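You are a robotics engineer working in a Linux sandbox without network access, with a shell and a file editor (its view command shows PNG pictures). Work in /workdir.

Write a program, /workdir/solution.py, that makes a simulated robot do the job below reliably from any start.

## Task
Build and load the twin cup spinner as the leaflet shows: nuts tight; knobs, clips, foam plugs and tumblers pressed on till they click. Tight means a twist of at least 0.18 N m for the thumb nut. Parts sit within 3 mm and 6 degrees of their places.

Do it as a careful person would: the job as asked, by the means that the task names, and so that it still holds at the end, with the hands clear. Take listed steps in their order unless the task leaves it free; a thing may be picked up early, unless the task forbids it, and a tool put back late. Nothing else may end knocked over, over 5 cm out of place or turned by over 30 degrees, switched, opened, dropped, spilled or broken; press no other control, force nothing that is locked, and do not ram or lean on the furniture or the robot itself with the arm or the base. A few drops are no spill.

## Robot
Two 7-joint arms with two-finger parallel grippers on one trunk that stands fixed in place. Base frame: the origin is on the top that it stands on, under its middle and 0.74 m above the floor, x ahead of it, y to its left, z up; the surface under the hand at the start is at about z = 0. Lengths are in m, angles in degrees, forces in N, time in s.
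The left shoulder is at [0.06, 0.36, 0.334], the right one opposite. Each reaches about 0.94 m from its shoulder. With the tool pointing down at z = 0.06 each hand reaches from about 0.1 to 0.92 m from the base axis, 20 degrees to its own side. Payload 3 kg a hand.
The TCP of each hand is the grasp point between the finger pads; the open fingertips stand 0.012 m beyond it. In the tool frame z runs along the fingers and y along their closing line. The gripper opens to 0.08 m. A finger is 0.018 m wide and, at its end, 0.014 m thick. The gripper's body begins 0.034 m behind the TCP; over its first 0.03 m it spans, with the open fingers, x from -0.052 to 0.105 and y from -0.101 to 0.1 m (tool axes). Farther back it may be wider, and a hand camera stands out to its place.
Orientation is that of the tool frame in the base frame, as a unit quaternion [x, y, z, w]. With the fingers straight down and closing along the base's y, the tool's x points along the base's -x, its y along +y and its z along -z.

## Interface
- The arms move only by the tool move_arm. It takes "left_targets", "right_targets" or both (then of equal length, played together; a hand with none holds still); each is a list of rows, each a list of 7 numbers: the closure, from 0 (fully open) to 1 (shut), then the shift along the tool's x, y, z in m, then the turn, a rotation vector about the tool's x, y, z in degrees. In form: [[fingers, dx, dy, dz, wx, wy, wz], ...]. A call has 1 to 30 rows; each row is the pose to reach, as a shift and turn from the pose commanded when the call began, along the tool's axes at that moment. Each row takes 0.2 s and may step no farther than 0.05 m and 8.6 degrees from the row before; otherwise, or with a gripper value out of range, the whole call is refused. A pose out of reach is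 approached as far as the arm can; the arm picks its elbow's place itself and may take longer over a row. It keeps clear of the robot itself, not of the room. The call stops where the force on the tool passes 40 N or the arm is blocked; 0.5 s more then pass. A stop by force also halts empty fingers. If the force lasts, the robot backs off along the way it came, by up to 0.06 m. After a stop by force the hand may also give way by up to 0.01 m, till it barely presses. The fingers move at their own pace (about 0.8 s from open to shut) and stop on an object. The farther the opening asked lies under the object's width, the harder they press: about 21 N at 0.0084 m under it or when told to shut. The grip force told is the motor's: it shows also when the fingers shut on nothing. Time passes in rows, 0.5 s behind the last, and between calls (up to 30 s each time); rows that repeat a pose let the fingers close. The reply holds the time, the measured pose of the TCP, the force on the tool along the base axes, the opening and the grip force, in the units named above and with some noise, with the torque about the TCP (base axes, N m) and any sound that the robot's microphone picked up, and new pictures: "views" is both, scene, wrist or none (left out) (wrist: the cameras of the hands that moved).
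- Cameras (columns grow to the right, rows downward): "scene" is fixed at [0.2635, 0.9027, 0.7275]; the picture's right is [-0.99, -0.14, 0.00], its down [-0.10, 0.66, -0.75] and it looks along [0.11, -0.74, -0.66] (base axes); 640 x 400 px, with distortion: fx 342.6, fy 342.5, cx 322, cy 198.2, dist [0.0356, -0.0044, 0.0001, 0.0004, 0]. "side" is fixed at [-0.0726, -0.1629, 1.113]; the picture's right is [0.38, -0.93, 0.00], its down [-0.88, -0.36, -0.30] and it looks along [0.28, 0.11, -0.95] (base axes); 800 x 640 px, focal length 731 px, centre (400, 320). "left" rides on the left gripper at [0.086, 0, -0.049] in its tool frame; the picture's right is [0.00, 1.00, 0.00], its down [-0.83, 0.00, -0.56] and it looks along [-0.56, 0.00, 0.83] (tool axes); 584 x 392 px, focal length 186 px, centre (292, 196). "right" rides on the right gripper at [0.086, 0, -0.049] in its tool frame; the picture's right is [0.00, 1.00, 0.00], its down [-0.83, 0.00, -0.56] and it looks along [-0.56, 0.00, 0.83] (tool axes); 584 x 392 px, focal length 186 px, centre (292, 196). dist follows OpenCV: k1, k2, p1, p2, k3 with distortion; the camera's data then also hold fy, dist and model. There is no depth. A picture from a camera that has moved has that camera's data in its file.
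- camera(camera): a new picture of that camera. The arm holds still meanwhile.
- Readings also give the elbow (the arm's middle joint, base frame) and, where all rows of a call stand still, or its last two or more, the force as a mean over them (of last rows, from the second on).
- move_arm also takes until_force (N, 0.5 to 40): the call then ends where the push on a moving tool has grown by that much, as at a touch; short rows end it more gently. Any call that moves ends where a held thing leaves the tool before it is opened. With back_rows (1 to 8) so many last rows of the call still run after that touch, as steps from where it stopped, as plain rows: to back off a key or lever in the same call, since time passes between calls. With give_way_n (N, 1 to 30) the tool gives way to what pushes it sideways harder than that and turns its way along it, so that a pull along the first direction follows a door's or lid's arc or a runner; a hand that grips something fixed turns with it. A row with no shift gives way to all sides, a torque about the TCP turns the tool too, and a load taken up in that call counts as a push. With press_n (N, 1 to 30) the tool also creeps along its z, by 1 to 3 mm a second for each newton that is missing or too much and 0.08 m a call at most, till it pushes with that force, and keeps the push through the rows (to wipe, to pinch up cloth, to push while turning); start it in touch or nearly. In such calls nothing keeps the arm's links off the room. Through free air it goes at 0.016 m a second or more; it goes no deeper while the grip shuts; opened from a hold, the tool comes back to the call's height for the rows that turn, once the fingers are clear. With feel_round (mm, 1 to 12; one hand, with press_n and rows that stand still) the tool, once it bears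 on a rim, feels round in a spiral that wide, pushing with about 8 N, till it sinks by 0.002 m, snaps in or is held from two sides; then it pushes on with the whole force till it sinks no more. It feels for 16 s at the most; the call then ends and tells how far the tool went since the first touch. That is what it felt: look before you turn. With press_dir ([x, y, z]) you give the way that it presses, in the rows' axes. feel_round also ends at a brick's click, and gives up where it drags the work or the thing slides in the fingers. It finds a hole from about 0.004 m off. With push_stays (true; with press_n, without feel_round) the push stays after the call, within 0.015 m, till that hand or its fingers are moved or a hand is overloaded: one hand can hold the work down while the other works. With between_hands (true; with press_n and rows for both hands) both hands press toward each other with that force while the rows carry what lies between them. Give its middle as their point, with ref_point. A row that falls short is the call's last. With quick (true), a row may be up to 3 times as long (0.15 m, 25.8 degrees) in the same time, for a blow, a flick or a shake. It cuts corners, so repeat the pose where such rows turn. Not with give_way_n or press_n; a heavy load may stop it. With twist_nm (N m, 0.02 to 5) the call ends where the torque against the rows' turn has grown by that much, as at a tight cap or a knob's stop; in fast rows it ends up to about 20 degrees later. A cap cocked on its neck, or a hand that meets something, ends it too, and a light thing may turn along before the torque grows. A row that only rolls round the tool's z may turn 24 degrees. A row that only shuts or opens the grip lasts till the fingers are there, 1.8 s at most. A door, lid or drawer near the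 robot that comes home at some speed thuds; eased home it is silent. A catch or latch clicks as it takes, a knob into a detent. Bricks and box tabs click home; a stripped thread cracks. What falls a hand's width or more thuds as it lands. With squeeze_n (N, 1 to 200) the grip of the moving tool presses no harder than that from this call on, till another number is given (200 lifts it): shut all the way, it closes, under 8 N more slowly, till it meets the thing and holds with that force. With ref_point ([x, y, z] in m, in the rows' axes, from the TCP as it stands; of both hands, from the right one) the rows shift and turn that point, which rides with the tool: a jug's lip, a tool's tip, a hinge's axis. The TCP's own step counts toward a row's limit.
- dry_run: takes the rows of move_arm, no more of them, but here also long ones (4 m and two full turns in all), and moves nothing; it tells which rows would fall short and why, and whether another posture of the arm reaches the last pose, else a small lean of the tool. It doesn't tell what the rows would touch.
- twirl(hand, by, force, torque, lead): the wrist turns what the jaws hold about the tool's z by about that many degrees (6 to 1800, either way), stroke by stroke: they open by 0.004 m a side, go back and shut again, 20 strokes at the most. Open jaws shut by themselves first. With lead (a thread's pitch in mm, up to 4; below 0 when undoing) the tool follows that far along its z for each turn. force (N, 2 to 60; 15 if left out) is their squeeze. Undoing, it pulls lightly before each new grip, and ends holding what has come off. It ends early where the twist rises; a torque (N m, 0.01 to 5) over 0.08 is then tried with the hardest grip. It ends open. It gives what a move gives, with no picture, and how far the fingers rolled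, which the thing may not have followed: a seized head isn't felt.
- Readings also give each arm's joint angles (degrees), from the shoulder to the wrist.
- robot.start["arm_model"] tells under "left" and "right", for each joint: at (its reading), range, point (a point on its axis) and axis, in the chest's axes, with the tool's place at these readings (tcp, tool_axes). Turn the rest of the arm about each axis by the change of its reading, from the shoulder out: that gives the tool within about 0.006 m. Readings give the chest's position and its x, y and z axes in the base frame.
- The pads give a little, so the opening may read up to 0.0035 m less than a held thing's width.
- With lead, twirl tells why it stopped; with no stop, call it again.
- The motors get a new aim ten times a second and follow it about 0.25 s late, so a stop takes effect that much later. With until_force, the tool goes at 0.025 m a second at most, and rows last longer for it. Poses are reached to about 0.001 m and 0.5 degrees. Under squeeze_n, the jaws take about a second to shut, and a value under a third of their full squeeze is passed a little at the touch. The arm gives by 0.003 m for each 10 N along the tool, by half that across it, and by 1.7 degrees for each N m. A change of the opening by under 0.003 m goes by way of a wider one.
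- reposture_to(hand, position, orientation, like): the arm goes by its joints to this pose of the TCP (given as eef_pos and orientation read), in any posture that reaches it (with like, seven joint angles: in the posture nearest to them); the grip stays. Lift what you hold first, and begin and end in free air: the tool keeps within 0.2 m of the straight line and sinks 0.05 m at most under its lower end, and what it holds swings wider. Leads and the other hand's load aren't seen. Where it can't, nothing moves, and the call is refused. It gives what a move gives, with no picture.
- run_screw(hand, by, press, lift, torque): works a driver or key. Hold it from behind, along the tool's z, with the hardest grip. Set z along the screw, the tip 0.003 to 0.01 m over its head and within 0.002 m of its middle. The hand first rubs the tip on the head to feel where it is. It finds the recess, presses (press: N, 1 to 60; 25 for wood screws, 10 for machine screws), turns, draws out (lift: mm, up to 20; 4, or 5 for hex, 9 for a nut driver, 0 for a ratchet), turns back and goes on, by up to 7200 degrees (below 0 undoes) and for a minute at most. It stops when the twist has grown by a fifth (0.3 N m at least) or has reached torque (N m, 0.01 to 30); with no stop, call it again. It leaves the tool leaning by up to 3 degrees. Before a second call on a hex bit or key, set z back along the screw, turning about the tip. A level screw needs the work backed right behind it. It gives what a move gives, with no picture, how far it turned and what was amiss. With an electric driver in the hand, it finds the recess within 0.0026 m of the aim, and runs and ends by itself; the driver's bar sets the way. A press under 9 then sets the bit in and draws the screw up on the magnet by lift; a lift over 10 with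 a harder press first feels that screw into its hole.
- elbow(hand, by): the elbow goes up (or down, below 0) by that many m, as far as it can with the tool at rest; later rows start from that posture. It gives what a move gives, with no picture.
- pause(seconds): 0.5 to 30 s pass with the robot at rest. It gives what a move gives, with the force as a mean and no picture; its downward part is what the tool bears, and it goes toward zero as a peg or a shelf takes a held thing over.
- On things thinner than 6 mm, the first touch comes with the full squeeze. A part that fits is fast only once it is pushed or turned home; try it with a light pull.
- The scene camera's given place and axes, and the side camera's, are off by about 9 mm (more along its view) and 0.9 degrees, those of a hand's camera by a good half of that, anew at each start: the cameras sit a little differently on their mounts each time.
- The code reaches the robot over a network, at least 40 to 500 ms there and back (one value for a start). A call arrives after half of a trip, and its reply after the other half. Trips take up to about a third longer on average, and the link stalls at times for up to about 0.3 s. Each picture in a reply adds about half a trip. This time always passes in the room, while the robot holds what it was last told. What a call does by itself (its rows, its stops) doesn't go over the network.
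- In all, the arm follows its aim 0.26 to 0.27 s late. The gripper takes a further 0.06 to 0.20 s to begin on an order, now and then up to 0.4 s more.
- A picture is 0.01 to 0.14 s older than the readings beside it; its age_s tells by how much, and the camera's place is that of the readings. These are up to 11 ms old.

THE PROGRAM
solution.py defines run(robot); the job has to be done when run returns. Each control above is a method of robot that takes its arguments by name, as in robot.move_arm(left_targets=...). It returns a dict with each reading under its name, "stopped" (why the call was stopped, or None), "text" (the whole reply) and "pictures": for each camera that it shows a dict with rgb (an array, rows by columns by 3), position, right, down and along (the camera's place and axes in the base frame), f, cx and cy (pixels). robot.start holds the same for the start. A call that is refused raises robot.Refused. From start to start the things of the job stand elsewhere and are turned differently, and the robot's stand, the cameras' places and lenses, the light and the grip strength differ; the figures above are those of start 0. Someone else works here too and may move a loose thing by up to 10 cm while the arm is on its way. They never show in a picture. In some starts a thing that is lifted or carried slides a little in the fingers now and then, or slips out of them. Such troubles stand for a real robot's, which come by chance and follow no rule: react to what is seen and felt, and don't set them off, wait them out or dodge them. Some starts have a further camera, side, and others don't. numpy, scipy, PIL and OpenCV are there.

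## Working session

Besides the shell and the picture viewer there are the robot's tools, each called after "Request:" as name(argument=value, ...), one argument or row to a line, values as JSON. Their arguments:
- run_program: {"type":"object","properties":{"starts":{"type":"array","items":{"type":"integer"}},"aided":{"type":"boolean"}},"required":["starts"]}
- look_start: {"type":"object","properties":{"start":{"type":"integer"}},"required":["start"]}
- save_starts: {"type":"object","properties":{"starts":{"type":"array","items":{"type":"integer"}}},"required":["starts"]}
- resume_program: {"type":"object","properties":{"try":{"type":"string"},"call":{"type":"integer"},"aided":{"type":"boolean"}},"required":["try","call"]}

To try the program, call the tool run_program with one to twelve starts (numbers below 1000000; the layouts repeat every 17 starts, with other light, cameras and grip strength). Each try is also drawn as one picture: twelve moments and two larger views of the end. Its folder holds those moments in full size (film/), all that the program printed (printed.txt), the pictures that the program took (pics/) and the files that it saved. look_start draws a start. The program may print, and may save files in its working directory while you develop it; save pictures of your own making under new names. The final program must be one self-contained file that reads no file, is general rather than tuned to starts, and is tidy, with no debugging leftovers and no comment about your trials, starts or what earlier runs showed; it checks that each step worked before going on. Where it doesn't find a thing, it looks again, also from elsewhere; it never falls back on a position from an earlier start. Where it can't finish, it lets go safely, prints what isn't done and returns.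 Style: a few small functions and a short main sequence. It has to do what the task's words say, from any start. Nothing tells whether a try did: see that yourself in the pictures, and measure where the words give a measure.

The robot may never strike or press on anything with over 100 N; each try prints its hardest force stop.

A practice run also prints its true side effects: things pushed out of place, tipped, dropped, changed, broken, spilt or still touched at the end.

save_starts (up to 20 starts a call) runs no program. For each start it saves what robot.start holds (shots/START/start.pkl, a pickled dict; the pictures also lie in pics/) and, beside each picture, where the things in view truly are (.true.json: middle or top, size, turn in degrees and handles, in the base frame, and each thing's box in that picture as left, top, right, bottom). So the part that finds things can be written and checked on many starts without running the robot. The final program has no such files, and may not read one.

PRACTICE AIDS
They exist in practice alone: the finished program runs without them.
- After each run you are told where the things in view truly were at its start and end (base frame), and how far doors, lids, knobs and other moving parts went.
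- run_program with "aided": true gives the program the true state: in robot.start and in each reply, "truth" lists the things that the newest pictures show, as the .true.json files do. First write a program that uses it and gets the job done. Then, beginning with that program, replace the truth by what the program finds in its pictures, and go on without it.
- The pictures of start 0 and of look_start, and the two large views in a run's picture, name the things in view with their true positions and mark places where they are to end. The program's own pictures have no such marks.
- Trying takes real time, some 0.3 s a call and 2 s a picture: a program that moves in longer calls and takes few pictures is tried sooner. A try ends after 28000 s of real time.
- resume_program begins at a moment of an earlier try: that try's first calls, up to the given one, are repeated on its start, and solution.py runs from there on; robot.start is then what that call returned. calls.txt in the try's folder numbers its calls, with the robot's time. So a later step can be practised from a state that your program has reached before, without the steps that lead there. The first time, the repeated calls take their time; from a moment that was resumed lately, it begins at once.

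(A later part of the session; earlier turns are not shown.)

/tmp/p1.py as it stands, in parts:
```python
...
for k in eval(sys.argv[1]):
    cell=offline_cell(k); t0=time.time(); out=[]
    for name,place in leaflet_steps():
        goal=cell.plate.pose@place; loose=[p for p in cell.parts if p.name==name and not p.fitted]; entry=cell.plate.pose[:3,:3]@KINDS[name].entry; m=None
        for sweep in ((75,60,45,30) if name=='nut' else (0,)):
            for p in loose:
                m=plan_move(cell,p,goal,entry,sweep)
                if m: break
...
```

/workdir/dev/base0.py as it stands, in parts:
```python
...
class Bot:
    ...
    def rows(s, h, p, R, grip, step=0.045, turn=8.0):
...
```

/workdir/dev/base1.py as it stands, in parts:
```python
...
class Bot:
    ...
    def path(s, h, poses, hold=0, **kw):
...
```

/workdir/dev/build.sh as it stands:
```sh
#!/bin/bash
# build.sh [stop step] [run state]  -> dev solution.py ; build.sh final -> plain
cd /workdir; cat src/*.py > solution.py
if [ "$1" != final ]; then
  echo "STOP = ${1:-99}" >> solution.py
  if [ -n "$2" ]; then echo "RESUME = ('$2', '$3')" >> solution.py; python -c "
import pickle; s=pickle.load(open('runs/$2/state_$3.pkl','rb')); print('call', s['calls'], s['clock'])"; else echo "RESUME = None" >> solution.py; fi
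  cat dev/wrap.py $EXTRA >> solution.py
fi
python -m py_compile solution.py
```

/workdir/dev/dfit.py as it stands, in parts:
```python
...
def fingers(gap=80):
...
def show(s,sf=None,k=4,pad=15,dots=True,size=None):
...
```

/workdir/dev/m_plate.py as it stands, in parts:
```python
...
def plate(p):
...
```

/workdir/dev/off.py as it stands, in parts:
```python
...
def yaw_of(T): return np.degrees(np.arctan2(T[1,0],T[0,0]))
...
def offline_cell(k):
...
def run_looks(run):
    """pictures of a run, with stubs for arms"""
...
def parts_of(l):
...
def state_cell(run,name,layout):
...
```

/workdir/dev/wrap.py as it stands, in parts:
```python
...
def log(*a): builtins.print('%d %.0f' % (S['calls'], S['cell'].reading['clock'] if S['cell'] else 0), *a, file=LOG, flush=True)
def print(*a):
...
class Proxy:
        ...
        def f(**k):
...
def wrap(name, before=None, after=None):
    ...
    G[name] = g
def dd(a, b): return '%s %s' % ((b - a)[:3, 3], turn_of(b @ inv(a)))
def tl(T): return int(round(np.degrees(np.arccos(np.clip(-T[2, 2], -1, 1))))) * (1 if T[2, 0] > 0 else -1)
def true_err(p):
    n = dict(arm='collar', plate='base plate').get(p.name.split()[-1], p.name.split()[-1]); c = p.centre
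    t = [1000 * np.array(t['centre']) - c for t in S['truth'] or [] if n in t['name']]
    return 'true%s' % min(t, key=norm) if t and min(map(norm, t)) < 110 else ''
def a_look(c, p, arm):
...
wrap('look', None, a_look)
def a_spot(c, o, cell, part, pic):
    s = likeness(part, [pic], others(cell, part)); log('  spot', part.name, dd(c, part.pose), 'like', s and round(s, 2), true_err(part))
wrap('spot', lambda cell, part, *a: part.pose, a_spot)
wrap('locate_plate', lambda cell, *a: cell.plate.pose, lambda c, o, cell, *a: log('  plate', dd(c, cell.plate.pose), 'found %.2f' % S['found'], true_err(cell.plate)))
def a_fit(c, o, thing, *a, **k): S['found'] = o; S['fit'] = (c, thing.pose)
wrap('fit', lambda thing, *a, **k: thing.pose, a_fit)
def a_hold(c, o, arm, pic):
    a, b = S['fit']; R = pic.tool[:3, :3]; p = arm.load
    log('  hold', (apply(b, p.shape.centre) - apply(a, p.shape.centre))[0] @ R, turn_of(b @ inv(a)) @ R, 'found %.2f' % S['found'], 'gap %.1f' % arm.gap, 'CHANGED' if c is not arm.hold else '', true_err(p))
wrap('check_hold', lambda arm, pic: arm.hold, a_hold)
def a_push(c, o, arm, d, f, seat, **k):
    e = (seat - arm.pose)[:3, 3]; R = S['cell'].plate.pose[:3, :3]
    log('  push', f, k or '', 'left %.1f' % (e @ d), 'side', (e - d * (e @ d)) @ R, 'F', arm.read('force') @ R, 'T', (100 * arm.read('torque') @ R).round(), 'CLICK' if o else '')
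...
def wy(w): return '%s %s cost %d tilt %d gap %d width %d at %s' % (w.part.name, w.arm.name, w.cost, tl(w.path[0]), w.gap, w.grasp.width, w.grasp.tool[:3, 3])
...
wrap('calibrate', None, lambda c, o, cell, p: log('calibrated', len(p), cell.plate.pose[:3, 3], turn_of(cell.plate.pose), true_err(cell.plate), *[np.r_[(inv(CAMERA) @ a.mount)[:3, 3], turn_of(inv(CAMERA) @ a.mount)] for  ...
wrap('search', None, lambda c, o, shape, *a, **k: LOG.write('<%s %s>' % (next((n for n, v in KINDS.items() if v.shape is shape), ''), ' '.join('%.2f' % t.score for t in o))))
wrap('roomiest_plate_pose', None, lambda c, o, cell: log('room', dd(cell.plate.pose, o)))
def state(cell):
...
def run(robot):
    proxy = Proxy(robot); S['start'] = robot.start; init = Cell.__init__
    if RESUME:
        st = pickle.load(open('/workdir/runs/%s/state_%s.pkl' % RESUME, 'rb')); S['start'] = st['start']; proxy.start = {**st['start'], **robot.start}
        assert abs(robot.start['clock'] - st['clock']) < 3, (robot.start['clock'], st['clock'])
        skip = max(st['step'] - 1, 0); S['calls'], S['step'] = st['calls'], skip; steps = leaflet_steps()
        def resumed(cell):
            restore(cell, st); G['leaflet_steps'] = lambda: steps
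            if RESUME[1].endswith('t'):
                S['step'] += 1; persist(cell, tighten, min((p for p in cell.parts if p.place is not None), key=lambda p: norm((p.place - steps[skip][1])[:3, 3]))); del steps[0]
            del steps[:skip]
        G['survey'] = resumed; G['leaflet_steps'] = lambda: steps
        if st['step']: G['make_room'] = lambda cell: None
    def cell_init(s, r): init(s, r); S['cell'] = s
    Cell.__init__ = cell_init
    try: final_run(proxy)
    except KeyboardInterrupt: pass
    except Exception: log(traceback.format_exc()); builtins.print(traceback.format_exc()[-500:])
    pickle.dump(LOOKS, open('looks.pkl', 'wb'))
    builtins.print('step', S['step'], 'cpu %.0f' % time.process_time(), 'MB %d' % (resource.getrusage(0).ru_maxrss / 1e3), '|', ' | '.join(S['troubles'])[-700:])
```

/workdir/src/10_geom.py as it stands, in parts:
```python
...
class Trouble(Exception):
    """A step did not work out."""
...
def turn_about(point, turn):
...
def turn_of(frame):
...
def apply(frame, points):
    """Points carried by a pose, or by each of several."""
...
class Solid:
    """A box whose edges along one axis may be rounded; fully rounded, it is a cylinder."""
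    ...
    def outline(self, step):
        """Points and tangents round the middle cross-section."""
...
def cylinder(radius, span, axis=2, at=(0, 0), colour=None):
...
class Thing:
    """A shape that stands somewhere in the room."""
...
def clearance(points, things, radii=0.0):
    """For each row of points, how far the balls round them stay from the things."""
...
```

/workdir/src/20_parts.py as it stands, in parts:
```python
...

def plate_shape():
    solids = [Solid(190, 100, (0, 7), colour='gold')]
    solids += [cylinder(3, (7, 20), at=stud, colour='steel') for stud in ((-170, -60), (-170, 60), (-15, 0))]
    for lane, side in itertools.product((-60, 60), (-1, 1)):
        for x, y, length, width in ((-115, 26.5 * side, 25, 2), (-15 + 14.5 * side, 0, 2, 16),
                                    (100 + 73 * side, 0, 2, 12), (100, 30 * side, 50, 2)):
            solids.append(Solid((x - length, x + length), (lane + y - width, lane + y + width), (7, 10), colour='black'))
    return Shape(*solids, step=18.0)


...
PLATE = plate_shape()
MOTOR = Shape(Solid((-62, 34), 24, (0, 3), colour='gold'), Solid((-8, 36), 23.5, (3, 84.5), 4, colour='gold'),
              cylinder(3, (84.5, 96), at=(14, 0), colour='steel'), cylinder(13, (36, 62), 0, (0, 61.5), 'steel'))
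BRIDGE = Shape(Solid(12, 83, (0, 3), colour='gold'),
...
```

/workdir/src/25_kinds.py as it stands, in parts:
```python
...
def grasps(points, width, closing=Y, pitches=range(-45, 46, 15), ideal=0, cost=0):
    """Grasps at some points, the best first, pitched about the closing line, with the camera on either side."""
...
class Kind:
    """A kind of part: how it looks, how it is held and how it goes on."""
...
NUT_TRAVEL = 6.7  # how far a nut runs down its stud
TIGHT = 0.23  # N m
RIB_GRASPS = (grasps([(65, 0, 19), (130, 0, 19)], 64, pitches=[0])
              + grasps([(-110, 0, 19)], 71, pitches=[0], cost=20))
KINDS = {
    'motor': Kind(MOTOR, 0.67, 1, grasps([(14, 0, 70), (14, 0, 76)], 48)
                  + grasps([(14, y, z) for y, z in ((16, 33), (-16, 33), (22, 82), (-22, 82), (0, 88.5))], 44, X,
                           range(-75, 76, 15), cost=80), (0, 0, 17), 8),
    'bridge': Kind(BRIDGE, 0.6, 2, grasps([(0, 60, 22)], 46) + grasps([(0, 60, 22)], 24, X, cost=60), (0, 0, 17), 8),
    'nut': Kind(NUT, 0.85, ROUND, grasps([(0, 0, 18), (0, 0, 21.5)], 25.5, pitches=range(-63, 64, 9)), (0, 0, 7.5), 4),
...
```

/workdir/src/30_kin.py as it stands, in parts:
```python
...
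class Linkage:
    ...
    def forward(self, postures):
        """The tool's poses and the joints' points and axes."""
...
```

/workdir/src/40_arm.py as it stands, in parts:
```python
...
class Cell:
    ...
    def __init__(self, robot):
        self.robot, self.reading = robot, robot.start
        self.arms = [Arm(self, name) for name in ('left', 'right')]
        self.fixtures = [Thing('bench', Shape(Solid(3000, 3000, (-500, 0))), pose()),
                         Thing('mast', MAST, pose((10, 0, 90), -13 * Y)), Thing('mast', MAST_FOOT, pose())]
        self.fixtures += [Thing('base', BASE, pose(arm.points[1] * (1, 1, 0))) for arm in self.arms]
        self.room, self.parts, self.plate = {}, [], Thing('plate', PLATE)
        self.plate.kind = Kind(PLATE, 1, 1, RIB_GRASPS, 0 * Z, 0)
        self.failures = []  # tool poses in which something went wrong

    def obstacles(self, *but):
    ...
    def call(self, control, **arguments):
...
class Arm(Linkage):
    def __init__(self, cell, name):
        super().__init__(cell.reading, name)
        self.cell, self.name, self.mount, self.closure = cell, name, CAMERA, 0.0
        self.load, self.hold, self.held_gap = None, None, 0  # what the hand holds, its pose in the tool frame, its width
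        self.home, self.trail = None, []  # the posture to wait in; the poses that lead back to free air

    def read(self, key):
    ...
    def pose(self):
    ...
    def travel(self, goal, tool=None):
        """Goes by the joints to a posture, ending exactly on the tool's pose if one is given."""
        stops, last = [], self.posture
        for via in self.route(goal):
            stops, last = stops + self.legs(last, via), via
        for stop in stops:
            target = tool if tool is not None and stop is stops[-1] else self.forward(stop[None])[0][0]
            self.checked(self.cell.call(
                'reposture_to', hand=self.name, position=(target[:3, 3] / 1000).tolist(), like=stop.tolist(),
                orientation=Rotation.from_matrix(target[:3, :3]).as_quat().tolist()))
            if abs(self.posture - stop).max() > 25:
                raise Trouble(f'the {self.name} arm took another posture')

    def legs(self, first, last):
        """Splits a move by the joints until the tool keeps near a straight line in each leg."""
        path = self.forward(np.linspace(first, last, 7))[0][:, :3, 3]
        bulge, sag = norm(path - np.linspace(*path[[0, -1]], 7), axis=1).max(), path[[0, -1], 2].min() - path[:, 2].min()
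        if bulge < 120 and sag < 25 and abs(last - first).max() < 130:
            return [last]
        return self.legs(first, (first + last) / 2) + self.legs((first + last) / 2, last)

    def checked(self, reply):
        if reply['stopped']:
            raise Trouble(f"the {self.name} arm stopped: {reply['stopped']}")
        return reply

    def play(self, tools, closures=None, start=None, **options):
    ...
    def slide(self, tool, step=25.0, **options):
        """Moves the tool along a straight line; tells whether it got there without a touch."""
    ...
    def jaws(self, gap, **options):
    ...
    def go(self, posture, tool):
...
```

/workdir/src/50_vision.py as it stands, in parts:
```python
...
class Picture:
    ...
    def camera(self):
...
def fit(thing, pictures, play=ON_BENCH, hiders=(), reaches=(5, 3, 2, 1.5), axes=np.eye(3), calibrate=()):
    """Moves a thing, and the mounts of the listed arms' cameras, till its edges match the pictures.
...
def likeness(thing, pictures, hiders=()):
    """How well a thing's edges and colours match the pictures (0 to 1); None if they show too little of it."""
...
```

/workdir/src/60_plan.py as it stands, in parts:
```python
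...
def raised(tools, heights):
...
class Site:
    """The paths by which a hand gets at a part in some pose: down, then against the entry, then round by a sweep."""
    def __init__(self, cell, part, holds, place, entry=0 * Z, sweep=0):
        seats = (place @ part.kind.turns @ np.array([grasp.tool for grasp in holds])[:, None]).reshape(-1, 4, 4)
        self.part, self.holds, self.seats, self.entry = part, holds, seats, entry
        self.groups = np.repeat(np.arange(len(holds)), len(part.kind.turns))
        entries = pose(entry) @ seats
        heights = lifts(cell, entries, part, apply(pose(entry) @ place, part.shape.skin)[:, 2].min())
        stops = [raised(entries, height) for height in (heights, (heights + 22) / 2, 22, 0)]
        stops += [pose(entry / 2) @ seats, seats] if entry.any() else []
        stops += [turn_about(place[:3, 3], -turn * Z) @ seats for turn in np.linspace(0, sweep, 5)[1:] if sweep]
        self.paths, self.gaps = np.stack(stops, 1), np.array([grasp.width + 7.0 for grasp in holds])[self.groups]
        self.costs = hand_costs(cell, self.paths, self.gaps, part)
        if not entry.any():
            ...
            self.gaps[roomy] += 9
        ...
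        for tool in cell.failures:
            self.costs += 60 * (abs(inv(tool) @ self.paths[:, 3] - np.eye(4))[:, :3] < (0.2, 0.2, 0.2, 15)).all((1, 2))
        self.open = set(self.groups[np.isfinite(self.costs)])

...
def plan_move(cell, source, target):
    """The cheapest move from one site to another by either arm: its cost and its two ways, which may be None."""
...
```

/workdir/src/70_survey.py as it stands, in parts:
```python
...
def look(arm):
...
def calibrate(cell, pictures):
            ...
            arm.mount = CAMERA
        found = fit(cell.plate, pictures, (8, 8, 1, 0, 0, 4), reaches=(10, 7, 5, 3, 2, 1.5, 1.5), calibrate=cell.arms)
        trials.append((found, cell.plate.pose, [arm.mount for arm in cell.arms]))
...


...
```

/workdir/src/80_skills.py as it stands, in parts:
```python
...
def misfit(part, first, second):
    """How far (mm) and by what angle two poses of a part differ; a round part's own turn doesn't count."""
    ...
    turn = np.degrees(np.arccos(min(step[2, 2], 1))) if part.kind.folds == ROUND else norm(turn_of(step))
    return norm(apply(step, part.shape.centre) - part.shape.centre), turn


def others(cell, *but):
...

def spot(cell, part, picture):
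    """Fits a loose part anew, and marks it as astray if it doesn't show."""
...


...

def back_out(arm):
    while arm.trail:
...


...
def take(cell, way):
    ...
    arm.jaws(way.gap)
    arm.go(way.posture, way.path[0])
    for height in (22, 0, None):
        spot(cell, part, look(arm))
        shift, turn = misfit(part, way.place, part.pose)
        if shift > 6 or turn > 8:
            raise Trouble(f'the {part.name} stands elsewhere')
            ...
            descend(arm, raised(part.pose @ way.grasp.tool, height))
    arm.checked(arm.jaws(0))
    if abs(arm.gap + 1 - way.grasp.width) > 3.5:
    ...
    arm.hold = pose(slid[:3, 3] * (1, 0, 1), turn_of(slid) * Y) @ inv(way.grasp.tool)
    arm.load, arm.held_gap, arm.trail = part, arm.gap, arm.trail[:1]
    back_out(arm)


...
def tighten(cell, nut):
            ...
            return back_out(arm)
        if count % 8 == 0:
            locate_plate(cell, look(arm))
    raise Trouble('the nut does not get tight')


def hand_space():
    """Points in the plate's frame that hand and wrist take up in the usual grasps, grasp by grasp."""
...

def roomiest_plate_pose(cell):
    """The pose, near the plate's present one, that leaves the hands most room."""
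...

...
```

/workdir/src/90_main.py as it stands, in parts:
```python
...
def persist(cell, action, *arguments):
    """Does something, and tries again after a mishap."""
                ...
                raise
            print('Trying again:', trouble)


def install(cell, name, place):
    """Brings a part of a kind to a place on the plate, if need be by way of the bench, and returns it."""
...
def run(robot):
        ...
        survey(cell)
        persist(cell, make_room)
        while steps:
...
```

```bash
cd /workdir
python - <<'EOF'
import re
def sub(f,a,b,n=1):
    s=open(f).read(); assert s.count(a)>=1,(f,a); open(f,'w').write(s.replace(a,b) if n==0 else s.replace(a,b,n))
sub('src/20_parts.py',"def plate_shape():","STUDS = np.array([(-170, -60, 0), (-170, 60, 0), (-15, 0, 0)], float)\n\n\ndef plate_shape():")
sub('src/20_parts.py',"at=stud, colour='steel') for stud in ((-170, -60), (-170, 60), (-15, 0))]","at=stud[:2], colour='steel') for stud in STUDS]")
sub('src/20_parts.py',"Solid((-8, 36), 23.5, (3, 84.5), 4, colour='gold'),\n              cylinder(3, (84.5, 96)","Solid((-8, 36), 23.5, (3, 85.5), 4, colour='gold'),\n              cylinder(3, (85.5, 96)")
sub('src/25_kinds.py',"""RIB_GRASPS = (grasps([(65, 0, 19), (130, 0, 19)], 64, pitches=[0])
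              + grasps([(-110, 0, 19)], 71, pitches=[0], cost=20))
""","")
sub('src/40_arm.py',"Kind(PLATE, 1, 1, RIB_GRASPS, 0 * Z, 0)\n        self.failures = []  # tool poses in which something went wrong","Kind(PLATE, 1, 1, [], 0 * Z, 0)\n        self.attempt, self.failures = None, []  # the tool's pose at the present piece of work, and at those that failed")
s=open('src/40_arm.py').read()
a=s.index("        for stop in stops:\n            target"); b=s.index("    def legs(")
s=s[:a]+'''        for stop in stops:
            self.swing(stop, tool if stop is stops[-1] else None)
            if abs(self.posture - stop).max() > 25:
                raise Trouble(f'the {self.name} arm took another posture')

    def swing(self, goal, tool=None):
        """One move by the joints; where that is refused, as near the other arm, the last bit goes by rows."""
        tool = self.forward(goal[None])[0][0] if tool is None else tool
        try:
            reply = self.cell.call('reposture_to', hand=self.name, position=(tool[:3, 3] / 1000).tolist(), like=goal.tolist(),
                                   orientation=Rotation.from_matrix(tool[:3, :3]).as_quat().tolist())
        except Trouble:
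            if abs(goal - self.posture).max() < 20:
                self.slide(tool, 15)
            else:
                self.swing((self.posture + goal) / 2)
                self.swing(goal, tool)
        else:
            self.checked(reply)

'''+s[b:]
s=s.replace("self.home, self.trail = None, []","self.seen = None  # the load's pose in the tool frame as the camera had it at first\n        self.home, self.trail = None, []")
open('src/40_arm.py','w').write(s)
sub('src/60_plan.py',"""            self.costs += 60 * (abs(inv(tool) @ self.paths[:, 3] - np.eye(4))[:, :3] < (0.2, 0.2, 0.2, 15)).all((1, 2))""",
"""            apart = (inv(tool) @ self.paths[:, 3] - np.eye(4))[:, :3] / (0.6, 0.6, 0.6, 30)
            self.costs += 70 * np.exp(-(apart ** 2).sum((1, 2)))""")
sub('src/70_survey.py',"(8, 8, 1, 0, 0, 4)","(8, 8, 0, 0, 0, 4)")
sub('src/90_main.py',"""            print('Trying again:', trouble)""","""            print('Trying again:', trouble)
            cell.failures += [] if cell.attempt is None else [cell.attempt]
        finally:
            cell.attempt = None""")
s=open('src/80_skills.py').read()
a=s.index("def spot("); b=s.index("def back_out(")
s=s[:a]+'''def refit(thing, picture, hiders, play, least):
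    """Fits a thing that stands on the bench anew; a change of less than so many mm isn't taken up."""
    before = thing.pose
    found = fit(thing, [picture], play, hiders, (8, 5, 3, 2, 1.5))
    after, thing.pose = raised(thing.pose, before[2, 3] - thing.pose[2, 3]), before
    if found > 0.25 and misfit(thing, before, after) @ (1, norm(thing.shape.size[:2]) / 150) >= least:
        thing.pose = after


def spot(cell, part, picture, least=0.0):
    """Fits a loose part anew, and marks it as astray if it doesn't show."""
    before, hiders = part.pose, others(cell, part)
    refit(part, picture, hiders, (8, 8, 0.5, 0, 0, 8), least)
    seen = Thing(part.name, part.shape, part.pose)
    fit(seen, [picture], (1, 1, 1, 0, 0, 1), hiders, (4, 2))
    score = likeness(seen, [picture], hiders)
    if score is not None and score < 0.4 * part.kind.likeness:
        part.pose, part.astray = before, True
        raise Trouble(f'the {part.name} is not where it was')


def locate_plate(cell, picture, least=0.0):
    """Fits the plate anew and takes the fitted parts along."""
    refit(cell.plate, picture, others(cell), (4, 4, 0.7, 0, 0, 2), least)
    for part in cell.parts:
        if part.place is not None:
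            part.pose = cell.plate.pose @ part.place


def see_load(arm, picture, guess):
    """The load's pose in the tool frame as the picture has it."""
    load = Thing('load', arm.load.shape, picture.tool @ guess)
    fit(load, [picture], (3, 0, 3, 0, 4, 0), reaches=(12, 8, 5, 3, 2), axes=picture.tool[:3, :3])
    return inv(picture.tool) @ load.pose


def check_hold(arm, picture):
    """Follows the load if it has slid in the fingers."""
    if abs(arm.gap - arm.held_gap) > 4:
        raise Trouble(f'the {arm.load.name} has left the fingers')
    seen = see_load(arm, picture, arm.seen)
    if (misfit(arm.load, arm.seen, seen) > (2.5, 4)).any():
        arm.hold, arm.seen = seen @ inv(arm.seen) @ arm.hold, seen
    arm.load.pose = picture.tool @ arm.hold


def approach(way):
    """Brings the hand to the start of a way."""
    way.arm.cell.attempt = way.path[3]
    way.arm.go(way.posture, way.path[0])


def descend(arm, tool):
    """Goes on gently toward the work, noting the way back."""
    arm.trail.append(arm.pose)
    if not arm.slide(tool, until_force=4):
        raise Trouble(f'the {arm.name} hand met something')


'''+s[b:]
s=s.replace("    return norm(apply(step, part.shape.centre) - part.shape.centre), turn","    return np.array([norm(apply(step, part.shape.centre) - part.shape.centre), turn])")
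a=s.index("    arm.go(way.posture, way.path[0])\n    for height in (22, 0, None):\n        spot"); b=s.index("    arm.checked(arm.jaws(0))")
s=s[:a]+'''    approach(way)
    for height, least in ((22, 0), (0, 3)):
        spot(cell, part, look(arm), least)
        if (misfit(part, way.place, part.pose) > (6, 8)).any():
            raise Trouble(f'the {part.name} stands elsewhere')
        descend(arm, raised(part.pose @ way.grasp.tool, height))
'''+s[b:]
s=s.replace("arm.gap, arm.trail[:1]\n    back_out(arm)","arm.gap, arm.trail[:1]\n    arm.seen = see_load(arm, look(arm), arm.hold)\n    back_out(arm)")
s=s.replace("""    arm.go(way.posture, way.path[0])
    for height in (22, 0, None):
        picture = look(arm)
        check_hold(arm, picture)
        locate_plate(cell, picture)""","""    approach(way)
    for height, least in ((22, 0), (0, 2), (None, 2)):
        picture = look(arm)
        check_hold(arm, picture)
        locate_plate(cell, picture, least)""")
s=s.replace("""    arm.go(way.posture, way.path[0])
    for height in (22, 0):
        locate_plate(cell, look(arm))
        descend(arm, raised(cell.plate.pose @ start, height))""","""    approach(way)
    locate_plate(cell, look(arm))
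    descend(arm, cell.plate.pose @ start)""")
s=s.replace("""        if count % 8 == 0:
            locate_plate(cell, look(arm))""","""        if count % 8 == 0:
            locate_plate(cell, look(arm), 1.5)""")
a=s.index("def roomiest_plate_pose(")
s=s[:a]+'''def drag_options(cell, origin):
    """Drags by a stud that leave the hands more room and the plate near its first pose, the best first."""
    fixed = [thing for thing in cell.obstacles(cell.plate, *cell.parts) if thing.name != 'bench']
    staying = [part for part in cell.parts if part.name not in ('motor', 'bridge', 'nut')]
    space, rim, options = hand_space(), PLATE.solids[0].outline(15)[0], []

    def want(place):
        lacks = np.r_[25 - clearance(apply(place, space), fixed), 8 - clearance(apply(place, space[[0, 1, 2, 6, 7, 8]]), staying)]
        return (np.maximum(lacks, 0) ** 2).sum() / 20

    now = want(cell.plate.pose)
    for stud, dx, dy in itertools.product(STUDS, range(-36, 37, 18), range(-72, 73, 12)) if now > 35 else ():
        shift, across = np.array([dx, dy, 0.0]), np.cross(Z, stud)
        place = cell.plate.pose @ pose(shift) @ turn_about(stud, np.degrees(across @ shift / (DRAG_LEVER ** 2 + stud @ stud)) * Z)
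        if (misfit(cell.plate, origin, place) < (42, 17)).all() and clearance(apply(place, rim)[None], fixed + cell.parts)[0] > 5:
            options.append((want(place) + norm(shift) / 4 + 35, stud, place))
    return [option[1:] for option in sorted(options, key=lambda option: option[0]) if option[0] < now]


def drag_plate(cell, way, goal):
    arm = way.arm
    arm.jaws(way.gap)
    approach(way)
    locate_plate(cell, look(arm))
    descend(arm, cell.plate.pose @ way.grasp.tool)
    arm.checked(arm.jaws(0))
    if arm.gap > 3:
        before = arm.pose
        arm.slide(goal @ way.grasp.tool, until_force=20)
        motion = arm.pose @ inv(before)
        cell.plate.pose, arm.trail = motion @ cell.plate.pose, [motion @ arm.trail[0]]
    arm.jaws(way.gap)
    back_out(arm)
    picture = look(arm)
    for _ in range(3):
        locate_plate(cell, picture)


def make_room(cell, origin):
    """Slides the bare plate a little, held by a stud, if it lies too near a base or the leaflet."""
    for _ in range(2):
        for stud, goal in drag_options(cell, origin)[:12]:
            holds = [grasp for closing in (X, Y) for rise, pitches in ((23, (-15, 0, 15)), (25, (-30, 30)))
                     for grasp in grasps([stud + rise * Z], 6, closing, pitches)]
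            way = plan_move(cell, *(Site(cell, cell.plate, holds, place) for place in (cell.plate.pose, goal)))[1]
            if way:
                drag_plate(cell, way, goal)
                break
'''
open('src/80_skills.py','w').write(s)
sub('src/25_kinds.py',"TIGHT = 0.23  # N m\n","TIGHT = 0.23  # N m\nDRAG_LEVER = 170  # how far from its middle the plate rubs on the bench\n")
sub('src/90_main.py',"persist(cell, make_room)","persist(cell, make_room, cell.plate.pose)")
s=open('dev/wrap.py').read()
s=s.replace("def a_spot(c, o, cell, part, pic):","def a_spot(c, o, cell, part, pic, *a):").replace("'like', s and round(s, 2), true_err(part))","'like', s and round(s, 2), 'fit', dd(*S['fit']), true_err(part))")
a=s.index("def a_hold("); b=s.index("def a_push(")
s=s[:a]+'''def a_see(c, o, arm, pic, guess):
    p = arm.load; f = lambda a, b: np.r_[(apply(b, p.shape.centre) - apply(a, p.shape.centre))[0][::2], turn_of(b @ inv(a))[1]]
    q = Thing(p.name, p.shape, pic.tool @ arm.hold)
    log('  load abs', f(arm.hold, o), 'rel', f(guess, o), 'found %.2f' % S['found'], 'gap %.1f' % arm.gap, true_err(q))
wrap('see_load', None, a_see)
wrap('check_hold', lambda arm, pic: arm.hold, lambda c, o, arm, pic: c is not arm.hold and print('slid', arm.load.name))
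'''+s[b:]
s=s.replace("wrap('roomiest_plate_pose', None, lambda c, o, cell: log('room', dd(cell.plate.pose, o)))","wrap('drag_plate', lambda cell, w, goal: log('drag', wy(w), dd(cell.plate.pose, goal)))")
s=s.replace("G['make_room'] = lambda cell: None","G['make_room'] = lambda *a: None")
s=s.replace("log('  plate', dd(c, cell.plate.pose), 'found","log('  plate', dd(c, cell.plate.pose), 'fit', dd(*S['fit']), 'found")
s=s.replace("def dd(a, b): return '%s %s' % ((b - a)[:3, 3], turn_of(b @ inv(a)))","def dd(a, b): return '[%.1f %.1f %.1f/%.1f]' % (*(b - a)[:3, 3], turn_of(b @ inv(a))[2])")
s=s.replace("return 'true%s' % min(t, key=norm)","return 'true[%.1f %.1f %.1f]' % tuple(min(t, key=norm))")
s=s.replace("LOG.write('<%s %s>' % (next((n for n, v in KINDS.items() if v.shape is shape), ''), ' '.join('%.2f' % t.score for t in o)))","o and log('<%s %s>' % (next((n for n, v in KINDS.items() if v.shape is shape), ''), ' '.join('%.2f' % t.score for t in o)))")
open('dev/wrap.py','w').write(s)
EOF
cat > /tmp/n3.py <<'EOF'
exec(open('/workdir/dev/off.py').read())
for k in range(17,34):
    cell=offline_cell(k); t=time.time(); out=[]
    def drag_plate(cell,way,goal):
        out.append((way.arm.name,way.grasp.tool[:3,3],int(way.cost),(goal-cell.plate.pose)[:2,3].round(),round(yaw_of(goal)-yaw_of(cell.plate.pose)))); cell.plate.pose=goal
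    n=len(drag_options(cell,cell.plate.pose)); make_room(cell,cell.plate.pose); print(k,k%17,n,out,'%.1fs'%(time.time()-t))
EOF
OMP_NUM_THREADS=1 python /tmp/n3.py; cat dev/p1.py
```

```text
17 0 20 [('right', array([-170.,  -60.,   25.]), 1, array([ 5., 15.]), -3)] 2.9s
18 1 88 [('left', array([-170.,   60.,   25.]), 32, array([37., -9.]), -13)] 3.9s
19 2 45 [('right', array([-15.,   0.,  25.]), -1, array([-36.,   0.]), 1)] 2.5s
20 3 44 [('left', array([-15.,   0.,  23.]), -7, array([-24.,   3.]), 1)] 2.3s
21 4 0 [] 0.0s
22 5 11 [('left', array([-170.,  -60.,   23.]), -1, array([-8., 31.]), -4)] 2.7s
23 6 10 [('left', array([-15.,   0.,  25.]), 0, array([38., 13.]), -1)] 2.8s
24 7 36 [('left', array([-170.,   60.,   23.]), 27, array([-19.,  -0.]), 6)] 2.4s
25 8 39 [('right', array([-15.,   0.,  25.]), 0, array([-24.,   3.]), 1)] 2.4s
26 9 0 [] 0.0s
27 10 0 [] 0.0s
28 11 0 [] 2.0s
29 12 52 [('right', array([-15.,   0.,  25.]), -6, array([-35.,   4.]), 1)] 1.6s
30 13 0 [] 0.0s
31 14 0 [] 0.0s
32 15 11 [('right', array([-15.,   0.,  25.]), 2, array([-38.,  12.]), 1)] 2.4s
33 16 0 [] 0.1s
exec(open('/workdir/dev/off.py').read())
for k in eval(sys.argv[1]):
    cell=offline_cell(k); t0=time.time(); g=roomiest_plate_pose(cell); out=['%s %d'%((g-cell.plate.pose)[:2,3],yaw_of(inv(cell.plate.pose)@g))]
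    if not np.allclose(g,cell.plate.pose): out[0]+=' '+str(plan_move(cell,Site(cell,cell.plate,RIB_GRASPS,cell.plate.pose),Site(cell,cell.plate,RIB_GRASPS,g))[0])[:3]
    cell.plate.pose=g
    for name,place in leaflet_steps():
        goal=cell.plate.pose@place; entry=cell.plate.pose[:3,:3]@KINDS[name].entry; n=name.split()[-1][:3]
        for _ in range(4):
            try: a,b,final=plan_pick(cell,name,goal,entry)
            except Trouble: out.append(n+' NONE'); p=[p for p in cell.parts if p.name==name and p.place is None][0]; break
            p=a.part; p.pose=b.place; out.append('%s %s%d %d/%d%s'%(p.name.split()[-1][:3],a.arm.name[0],a.cost+b.cost,tilt(a.path[0]),tilt(b.path[0]),'' if final else ' REL'))
            if final: break
        p.pose=goal; p.place=place
        if name=='nut':
            try: w,s=plan_strokes(cell,p,pose(-6.7*Z)@goal); out[-1]+=' s%d %s%d %d'%(s,w.arm.name[0],w.cost,tilt(w.path[0]))
            except Trouble: out[-1]+=' NOSTROKE'
    print(k,round(time.time()-t0),'|'.join(out),flush=True)
```

```bash
cd /workdir; python - <<'EOF'
s=open('dev/p1.py').read()
a=s.index("    cell=offline_cell"); b=s.index("    for name,place in leaflet")
s=s[:a]+'''    cell=offline_cell(k); t0=time.time(); out=[]
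    def drag_plate(cell,way,goal): out.append('DRAG %s %d'%((goal-cell.plate.pose)[:2,3].round(),yaw_of(goal)-yaw_of(cell.plate.pose))); cell.plate.pose=goal
    if len(sys.argv)<3: make_room(cell,cell.plate.pose)
    fixed=[t for t in cell.obstacles(cell.plate,*cell.parts) if t.name!='bench']; staying=[p for p in cell.parts if p.name not in('motor','bridge','nut')]
    if len(sys.argv)>2: sp=apply(cell.plate.pose,hand_space()); print(clearance(sp,fixed).round(),clearance(sp[[0,1,2,6,7,8]],staying).round())
'''+s[b:]
open('dev/p1.py','w').write(s)
EOF
cat dev/pf.py; export OMP_NUM_THREADS=1; (python dev/p1.py "[17,19,22,24,20]" no > /tmp/a.txt &  python dev/p1.py "[29,32,25,18,23]" no > /tmp/b.txt; wait); cat /tmp/a.txt /tmp/b.txt | sed 's/|kno.*|cli[^|]*|/ ... /'
```

```text
import sys,re
for l in sys.stdin:
    P=l.strip().split('|'); print(P[0],[p for p in P[1:] if 'NO' in p or 'REL' in p or re.search(r's(15|30)|[lr](1[6-9]|[23]\d)\d',p)] if len(P)>5 else '')
[ 40.  16. -10.  40.  29.  23.  40.  37.  40.  40.  40.  40.] [40. 40. 40. 22. 25. 29.]
17 40 mot l51 30/30|mot r201 -15/-15|bri l42 45/45|nut l22 27/27 s75 l89 45|nut l77 54/54 s30 l91 45|nut l27 18/18 s45 r44 -18 ... plu l9 -45/47|plu l21 -60/30|tum l26 -45/47|tum l31 -75/15
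[40. 40. 40. 40. 40. 40. 22. -4. -5. 25. 15. 40.] [40. 39. 40. 16. 27. 13.]
19 38 mot l1 0/0|mot l5 -15/-15|bri r49 -15/-15|nut r47 27/27 NOSTROKE|nut l22 36/36 s60 r74 54|nut r48 36/36 s45 r71 18 ... plu r11 45/-47|plu r22 -30/61|tum r20 -30/61|tum r23 -30/60
[40. 37. 12. 40. 40. 40. 40. 40. 40. 40. 14. -5.] [40. 40. 40. 40. 36. 31.]
22 31 mot r38 15/15|mot l59 -15/-15|bri r20 30/30|nut r18 27/27 s75 r55 54|nut l35 -18/-18 s75 l78 36|nut r49 36/36 s45 r73 18 ... plu r16 60/-30|plu r13 -30/60|tum r42 -45/52|tum r19 -30/60
[40. 40. 40. 40. 40. 24. 14. -7.  5. 40. 40. 40.] [40. 40. 40. 27. 11. 27.]
24 40 mot l51 45/45|mot r159 30/30|bri l32 30/30|nut l31 27/27 s15 l53 27|nut l39 45/45 s75 l101 36|nut l38 27/27 s45 r44 -18 ... plu l13 -45/47|plu l20 -60/30|tum l29 -60/33|tum l29 -75/15
[40. 40. 40. 40. 40. 40. 24. -4.  3. 38. 31. 40.] [35. 26. 40.  9.  2.  7.]
20 41 mot r5 15/15|mot l25 15/15|bri r27 -15/-15|nut r19 27/27 s15 r44 27|nut r26 36/36 s75 r46 36|nut r26 0/0 s45 l43 18 ... plu r17 60/-41|plu r72 -30/61|tum r25 90/30|tum r74 -30/60
[40. 40. 40. 40. 40. 40. 15. -5. -6. 29. 22. 40.] [40. 40. 40.  7. 35. 14.]
29 38 mot r18 15/15|mot r44 45/45|bri r26 -15/-15|nut r44 27/27 NOSTROKE|nut l27 36/36 s75 l42 -27|nut r52 18/18 s45 r71 18 ... plu r14 45/-52|plu r31 45/-45|tum r21 75/-33|tum r22 -30/61
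[40. 40. 40. 40. 40. 40. 40. 40. 34. 33. -1. -1.] [40. 40. 40. 31. 15. 23.]
32 39 mot r26 45/45|mot l5 -15/-15|bri r21 -15/-15|nut r21 36/36 s75 r56 36|nut l28 36/36 s75 l69 -27|nut r47 27/27 s45 r64 18 ... plu r22 -30/61|plu r25 -30/60|tum r32 -45/47|tum r22 -30/60
[40. 40. 40. 40. 40. 40. 26. -2.  6. 40. 37. 36.] [40. 40. 40. 18. 13. 20.]
25 36 mot r8 0/0|mot l39 0/0|bri r23 -15/-15|nut r23 27/27 s15 r50 27|nut l23 36/36 s75 r54 54|nut r47 18/18 s45 r76 18 ... plu r6 75/-33|plu r35 45/-45|tum r27 -30/60|tum r23 -30/60
[-17. -44. -58.  40.  40.  40.  40.  40.  40.  40.  40.  40.] [40. 40. 40. 40. 40. 40.]Traceback (most recent call last):
  File "/workdir/dev/p1.py", line 11, in <module>
    try: a,b,final=plan_pick(cell,name,goal,entry)
                   ~~~~~~~~~^^^^^^^^^^^^^^^^^^^^^^
  File "/workdir/src/90_main.py", line 8, in plan_pick
    holds = usable_grasps(loose[0])
                          ~~~~~^^^
IndexError: list index out of range
```

```bash
cd /workdir; dev/build.sh
```

```text
(no output)
```

Request:
run_program(
  starts=[20,21,18,27],
  aided=true,
)

```text
start 20: the program ran to its end; ended at 293 s after 166 calls; force stops 0; side effects: twin nut1 is still touched; picture: runs/025_start20/film.png
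truly, at the start (base frame, m): spinner base plate middle [0.371, -0.203, 0.01], turned -98.0 degrees; support bridge middle [0.277, 0.191, 0.021], turned -91.0 degrees; spinner motor middle [0.185, 0.054, 0.048], turned -109.0 degrees; bearing saddle middle [0.45, 0.175, 0.015], turned -90.0 degrees; drip tray middle [0.262, -0.502, 0.008], turned -96.0 degrees; pink collar arm middle [0.478, -0.553, 0.027], turned 159.0 degrees; spinner motor middle [0.329, 0.082, 0.048], turned -91.0 degrees; bearing saddle middle [0.56, 0.145, 0.015], turned -79.0 degrees; drip tray middle [0.356, -0.533, 0.008], turned -94.0 degrees; green collar arm middle [0.532, -0.573, 0.027], turned -21.0 degrees; speed knob middle [0.422, 0.027, 0.009], turned -87.0 degrees; keeper clip middle [0.478, 0.044, 0.027], turned -84.0 degrees; pink foam plug middle [0.208, -0.621, 0.064], turned -111.0 degrees; black skinny tumbler middle [0.318, -0.725, 0.065], turned -101.0 degrees; speed knob middle [0.413, 0.068, 0.009], turned -106.0 degrees; keeper clip middle [0.475, 0.094, 0.027], turned -84.0 degrees
truly, at the end (base frame, m): spinner base plate middle [0.358, -0.198, 0.01], turned -97.0 degrees; support bridge middle [0.359, -0.183, 0.028], turned -98.0 degrees; spinner motor middle [0.314, -0.067, 0.055], turned -97.0 degrees; bearing saddle middle [0.45, 0.175, 0.015], turned -90.0 degrees; drip tray middle [0.262, -0.502, 0.008], turned -96.0 degrees; pink collar arm middle [0.478, -0.553, 0.027], turned 159.0 degrees; spinner motor middle [0.433, -0.083, 0.055], turned -98.0 degrees; drip tray middle [0.356, -0.533, 0.008], turned -94.0 degrees; green collar arm middle [0.532, -0.573, 0.027], turned -21.0 degrees; speed knob middle [0.422, 0.027, 0.009], turned -87.0 degrees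; keeper clip middle [0.478, 0.044, 0.027], turned -84.0 degrees; pink foam plug middle [0.208, -0.621, 0.064], turned -111.0 degrees; black skinny tumbler middle [0.318, -0.725, 0.065], turned -101.0 degrees; speed knob middle [0.413, 0.068, 0.009], turned -106.0 degrees; keeper clip middle [0.475, 0.094, 0.027], turned -84.0 degrees; green foam plug middle [0.285, -0.639, 0.064], turned -89.0 degrees
step 4 cpu 43 MB 319 | 0@61 left arm fell short | 4@166 slid nut | 4@166 way for the nut has changed | 4@166 Trying again: there is nowhere to put the nut | 4@166 Trying again: there is nowhere to put the nut | 4@166 Trying again: there is nowhere to put the nut | 4@166 Trying again: there is nowhere to put the nut | 4@166 Stopped: there is nowhere to put the nut. Not done: nut, nut, nut, knob, knob, saddle, saddle, tray, tray, green arm, pink arm, clip, clip, green plug | 4@166 The hands are not clear: there is nowhere to put the nut

start 21: the program ran to its end; ended at 1976 s after 3381 calls; force stops 0; side effects: none; picture: runs/025_start21/film.png
truly, at the start (base frame, m): spinner base plate middle [0.349, -0.422, 0.01], turned -98.0 degrees; support bridge middle [0.313, 0.004, 0.021], turned -95.0 degrees; spinner motor middle [0.203, -0.139, 0.048], turned -93.0 degrees; bearing saddle middle [0.567, -0.048, 0.015], turned -99.0 degrees; drip tray middle [0.161, -0.728, 0.008], turned -55.0 degrees; pink collar arm middle [0.441, -0.754, 0.027], turned -176.0 degrees; spinner motor middle [0.302, -0.119, 0.048], turned -102.0 degrees; bearing saddle middle [0.575, 0.001, 0.015], turned -102.0 degrees; drip tray middle [0.285, -0.732, 0.008], turned -99.0 degrees; green collar arm middle [0.499, -0.75, 0.027], turned 4.0 degrees; speed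 knob middle [0.394, -0.153, 0.009], turned -109.0 degrees; keeper clip middle [0.559, -0.167, 0.027], turned -99.0 degrees; pink foam plug middle [0.155, -0.861, 0.064], turned -77.0 degrees; black skinny tumbler middle [0.193, -0.955, 0.065], turned -108.0 degrees; speed knob middle [0.439, -0.19, 0.009], turned -68.0 degrees; keeper clip middle [0.491, -0.147, 0.027], turned -88.0 degrees
truly, at the end (base frame, m): spinner base plate middle [0.35, -0.422, 0.01], turned -98.0 degrees; support bridge middle [0.351, -0.407, 0.028], turned -98.0 degrees; spinner motor middle [0.308, -0.291, 0.055], turned -98.0 degrees; bearing saddle middle [0.567, -0.048, 0.015], turned -99.0 degrees; drip tray middle [0.161, -0.728, 0.008], turned -55.0 degrees; pink collar arm middle [0.441, -0.754, 0.027], turned -176.0 degrees; spinner motor middle [0.427, -0.308, 0.055], turned -98.0 degrees; bearing saddle middle [0.575, 0.001, 0.015], turned -102.0 degrees; drip tray middle [0.285, -0.732, 0.008], turned -99.0 degrees; green collar arm middle [0.499, -0.75, 0.027], turned 4.0 degrees; speed knob middle [0.394, -0.153, 0.009], turned -109.0 degrees; keeper clip middle [0.559, -0.167, 0.027], turned -99.0 degrees; pink foam plug middle [0.155, -0.861, 0.064], turned -77.0 degrees; black skinny tumbler middle [0.193, -0.955, 0.065], turned -108.0 degrees; speed knob middle [0.439, -0.19, 0.009], turned -68.0 degrees; keeper clip middle [0.491, -0.147, 0.027], turned -88.0 degrees
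python3-3.13.15/lib/python3.13/json/encoder.py", line 409, in _iterencode_dict
    yield from chunks
    yield from chunks
    yield buf + _floatstr(value)
                ~~~~~~~~~^^^^^^^
RecursionError: maximum recursion depth exceeded

step 5 cpu 75 MB 317 | ewhere: no free way for the left arm | 0@50 Looking from elsewhere: the right arm stopped: stopped (right hand): the arm was blocked (hand on something outside); the commanded pose is now the me | 0@51 Looking from elsewhere: the right arm stopped: stopped (right hand): the arm was blocked (hand on something outside); the commanded pose is now the me | 5@290 slid nut | 5@292 slid nut | 5@292 way for the nut has changed | 5@296 slid nut | 5@296 way for the nut has changed | 5@303 slid nut | 5@305 slid nut | 5@305 way for the nut has changed | 5@329 fingers missed the nut | 5@335 fingers missed the nut | 5@341 fingers missed the nut | 5@347 fingers missed the nut | 5@353 fingers missed the nut

start 18: the program ran to its end; ended at 1050 s after 317 calls; force stops 0; side effects: none; picture: runs/025_start18/film.png
truly, at the start (base frame, m): spinner base plate middle [0.288, 0.081, 0.01], turned -76.0 degrees; support bridge middle [0.31, 0.501, 0.021], turned -86.0 degrees; spinner motor middle [0.218, 0.377, 0.048], turned -62.0 degrees; bearing saddle middle [0.469, 0.437, 0.015], turned -106.0 degrees; drip tray middle [0.183, -0.233, 0.008], turned -109.0 degrees; pink collar arm middle [0.446, -0.23, 0.027], turned -178.0 degrees; spinner motor middle [0.321, 0.4, 0.048], turned -89.0 degrees; bearing saddle middle [0.485, 0.504, 0.015], turned -115.0 degrees; drip tray middle [0.325, -0.227, 0.008], turned -80.0 degrees; green collar arm middle [0.504, -0.228, 0.027], turned 2.0 degrees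; speed knob middle [0.482, 0.2, 0.009], turned -110.0 degrees; keeper clip middle [0.483, 0.313, 0.027], turned -87.0 degrees; pink foam plug middle [0.247, -0.373, 0.064], turned -128.0 degrees; black skinny tumbler middle [0.333, -0.444, 0.065], turned -108.0 degrees; speed knob middle [0.4, 0.394, 0.009], turned -102.0 degrees; keeper clip middle [0.513, 0.379, 0.027], turned -129.0 degrees
truly, at the end (base frame, m): spinner base plate middle [0.287, 0.079, 0.01], turned -76.0 degrees; support bridge middle [0.284, 0.094, 0.028], turned 104.0 degrees; spinner motor middle [0.2, 0.184, 0.055], turned -76.0 degrees; bearing saddle middle [0.469, 0.437, 0.015], turned -106.0 degrees; drip tray middle [0.183, -0.233, 0.008], turned -109.0 degrees; pink collar arm middle [0.446, -0.23, 0.027], turned -178.0 degrees; spinner motor middle [0.316, 0.214, 0.055], turned -76.0 degrees; bearing saddle middle [0.485, 0.504, 0.015], turned -115.0 degrees; drip tray middle [0.325, -0.227, 0.008], turned -80.0 degrees; green collar arm middle [0.504, -0.228, 0.027], turned 2.0 degrees; speed knob middle [0.482, 0.2, 0.009], turned -110.0 degrees; keeper clip middle [0.483, 0.313, 0.027], turned -87.0 degrees; pink foam plug middle [0.247, -0.373, 0.064], turned -128.0 degrees; black skinny tumbler middle [0.333, -0.444, 0.065], turned -108.0 degrees; speed knob middle [0.4, 0.394, 0.009], turned -102.0 degrees; keeper clip middle [0.513, 0.379, 0.027], turned -129.0 degrees
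step 4 cpu 62 MB 324 | 2@100 right arm fell short | 2@106 right arm fell short | 2@112 right arm fell short | 2@119 right arm fell short | 4@186 slid nut | 4@188 slid nut | 4@206 left arm fell short | 4@266 left arm fell short | 4@304 left arm fell short | 4@304 Trying again: no hand can turn the nut | 4@304 Trying again: no hand can turn the nut | 4@304 Stopped: no hand can turn the nut. Not done: nut, nut, nut, knob, knob, saddle, saddle, tray, tray, green arm, pink arm, clip, clip, green plug, pink

start 27: the program ran to its end; ended at 682 s after 302 calls; force stops 1, the hardest at 40 N; side effects: none; picture: runs/025_start27/film.png
truly, at the start (base frame, m): spinner base plate middle [0.325, -0.402, 0.01], turned -95.0 degrees; support bridge middle [0.262, 0.001, 0.021], turned -90.0 degrees; spinner motor middle [0.163, -0.105, 0.048], turned -115.0 degrees; bearing saddle middle [0.432, -0.043, 0.015], turned -86.0 degrees; drip tray middle [0.132, -0.653, 0.008], turned -89.0 degrees; pink collar arm middle [0.453, -0.755, 0.027], turned -168.0 degrees; spinner motor middle [0.297, -0.113, 0.048], turned -78.0 degrees; bearing saddle middle [0.574, 0.019, 0.015], turned -54.0 degrees; drip tray middle [0.27, -0.707, 0.008], turned -60.0 degrees; green collar arm middle [0.51, -0.743, 0.027], turned 12.0 degrees; speed knob middle [0.376, -0.12, 0.009], turned -86.0 degrees; keeper clip middle [0.502, -0.172, 0.027], turned -97.0 degrees; pink foam plug middle [0.189, -0.884, 0.064], turned -105.0 degrees; black skinny tumbler middle [0.336, -0.943, 0.065], turned -84.0 degrees; speed knob middle [0.423, -0.134, 0.009], turned -127.0 degrees; keeper clip middle [0.558, -0.114, 0.027], turned -112.0 degrees
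truly, at the end (base frame, m): spinner base plate middle [0.325, -0.401, 0.01], turned -95.0 degrees; support bridge middle [0.327, -0.386, 0.028], turned -95.0 degrees; spinner motor middle [0.276, -0.272, 0.055], turned -95.0 degrees; bearing saddle middle [0.432, -0.043, 0.015], turned -86.0 degrees; drip tray middle [0.132, -0.653, 0.008], turned -89.0 degrees; pink collar arm middle [0.453, -0.755, 0.027], turned -168.0 degrees; spinner motor middle [0.395, -0.283, 0.055], turned -95.0 degrees; bearing saddle middle [0.574, 0.019, 0.015], turned -54.0 degrees; drip tray middle [0.27, -0.707, 0.008], turned -60.0 degrees; green collar arm middle [0.51, -0.743, 0.027], turned 12.0 degrees; speed knob middle [0.376, -0.12, 0.009], turned -86.0 degrees; keeper clip middle [0.512, -0.174, 0.027], turned -96.0 degrees; pink foam plug middle [0.189, -0.884, 0.064], turned -105.0 degrees; black skinny tumbler middle [0.336, -0.943, 0.065], turned -84.0 degrees; speed knob middle [0.423, -0.134, 0.009], turned -127.0 degrees; keeper clip middle [0.558, -0.114, 0.027], turned -112.0 degrees
step 5 cpu 61 MB 325 | utside); the commanded pose is now the me | 0@47 Looking from elsewhere: the right arm stopped: stopped (right hand): the arm was blocked (hand on something outside); the commanded pose is now the me | 1@81 slid motor | 5@240 slid nut | 5@240 way for the nut has changed | 5@260 left hand met something | 5@265 left hand met something | 5@277 right hand met something | 5@282 right hand met something | 5@283 right arm stopped: stopped in row 4 (right hand): the arm was blocked (arm near the robot's body); the commanded pose is now the mea | 5@293 Stopped: the left hand met something. Not done: nut, nut, knob, knob, saddle, saddle, tray, tray, green arm, pink arm, clip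, clip, green plug, pink pl
```

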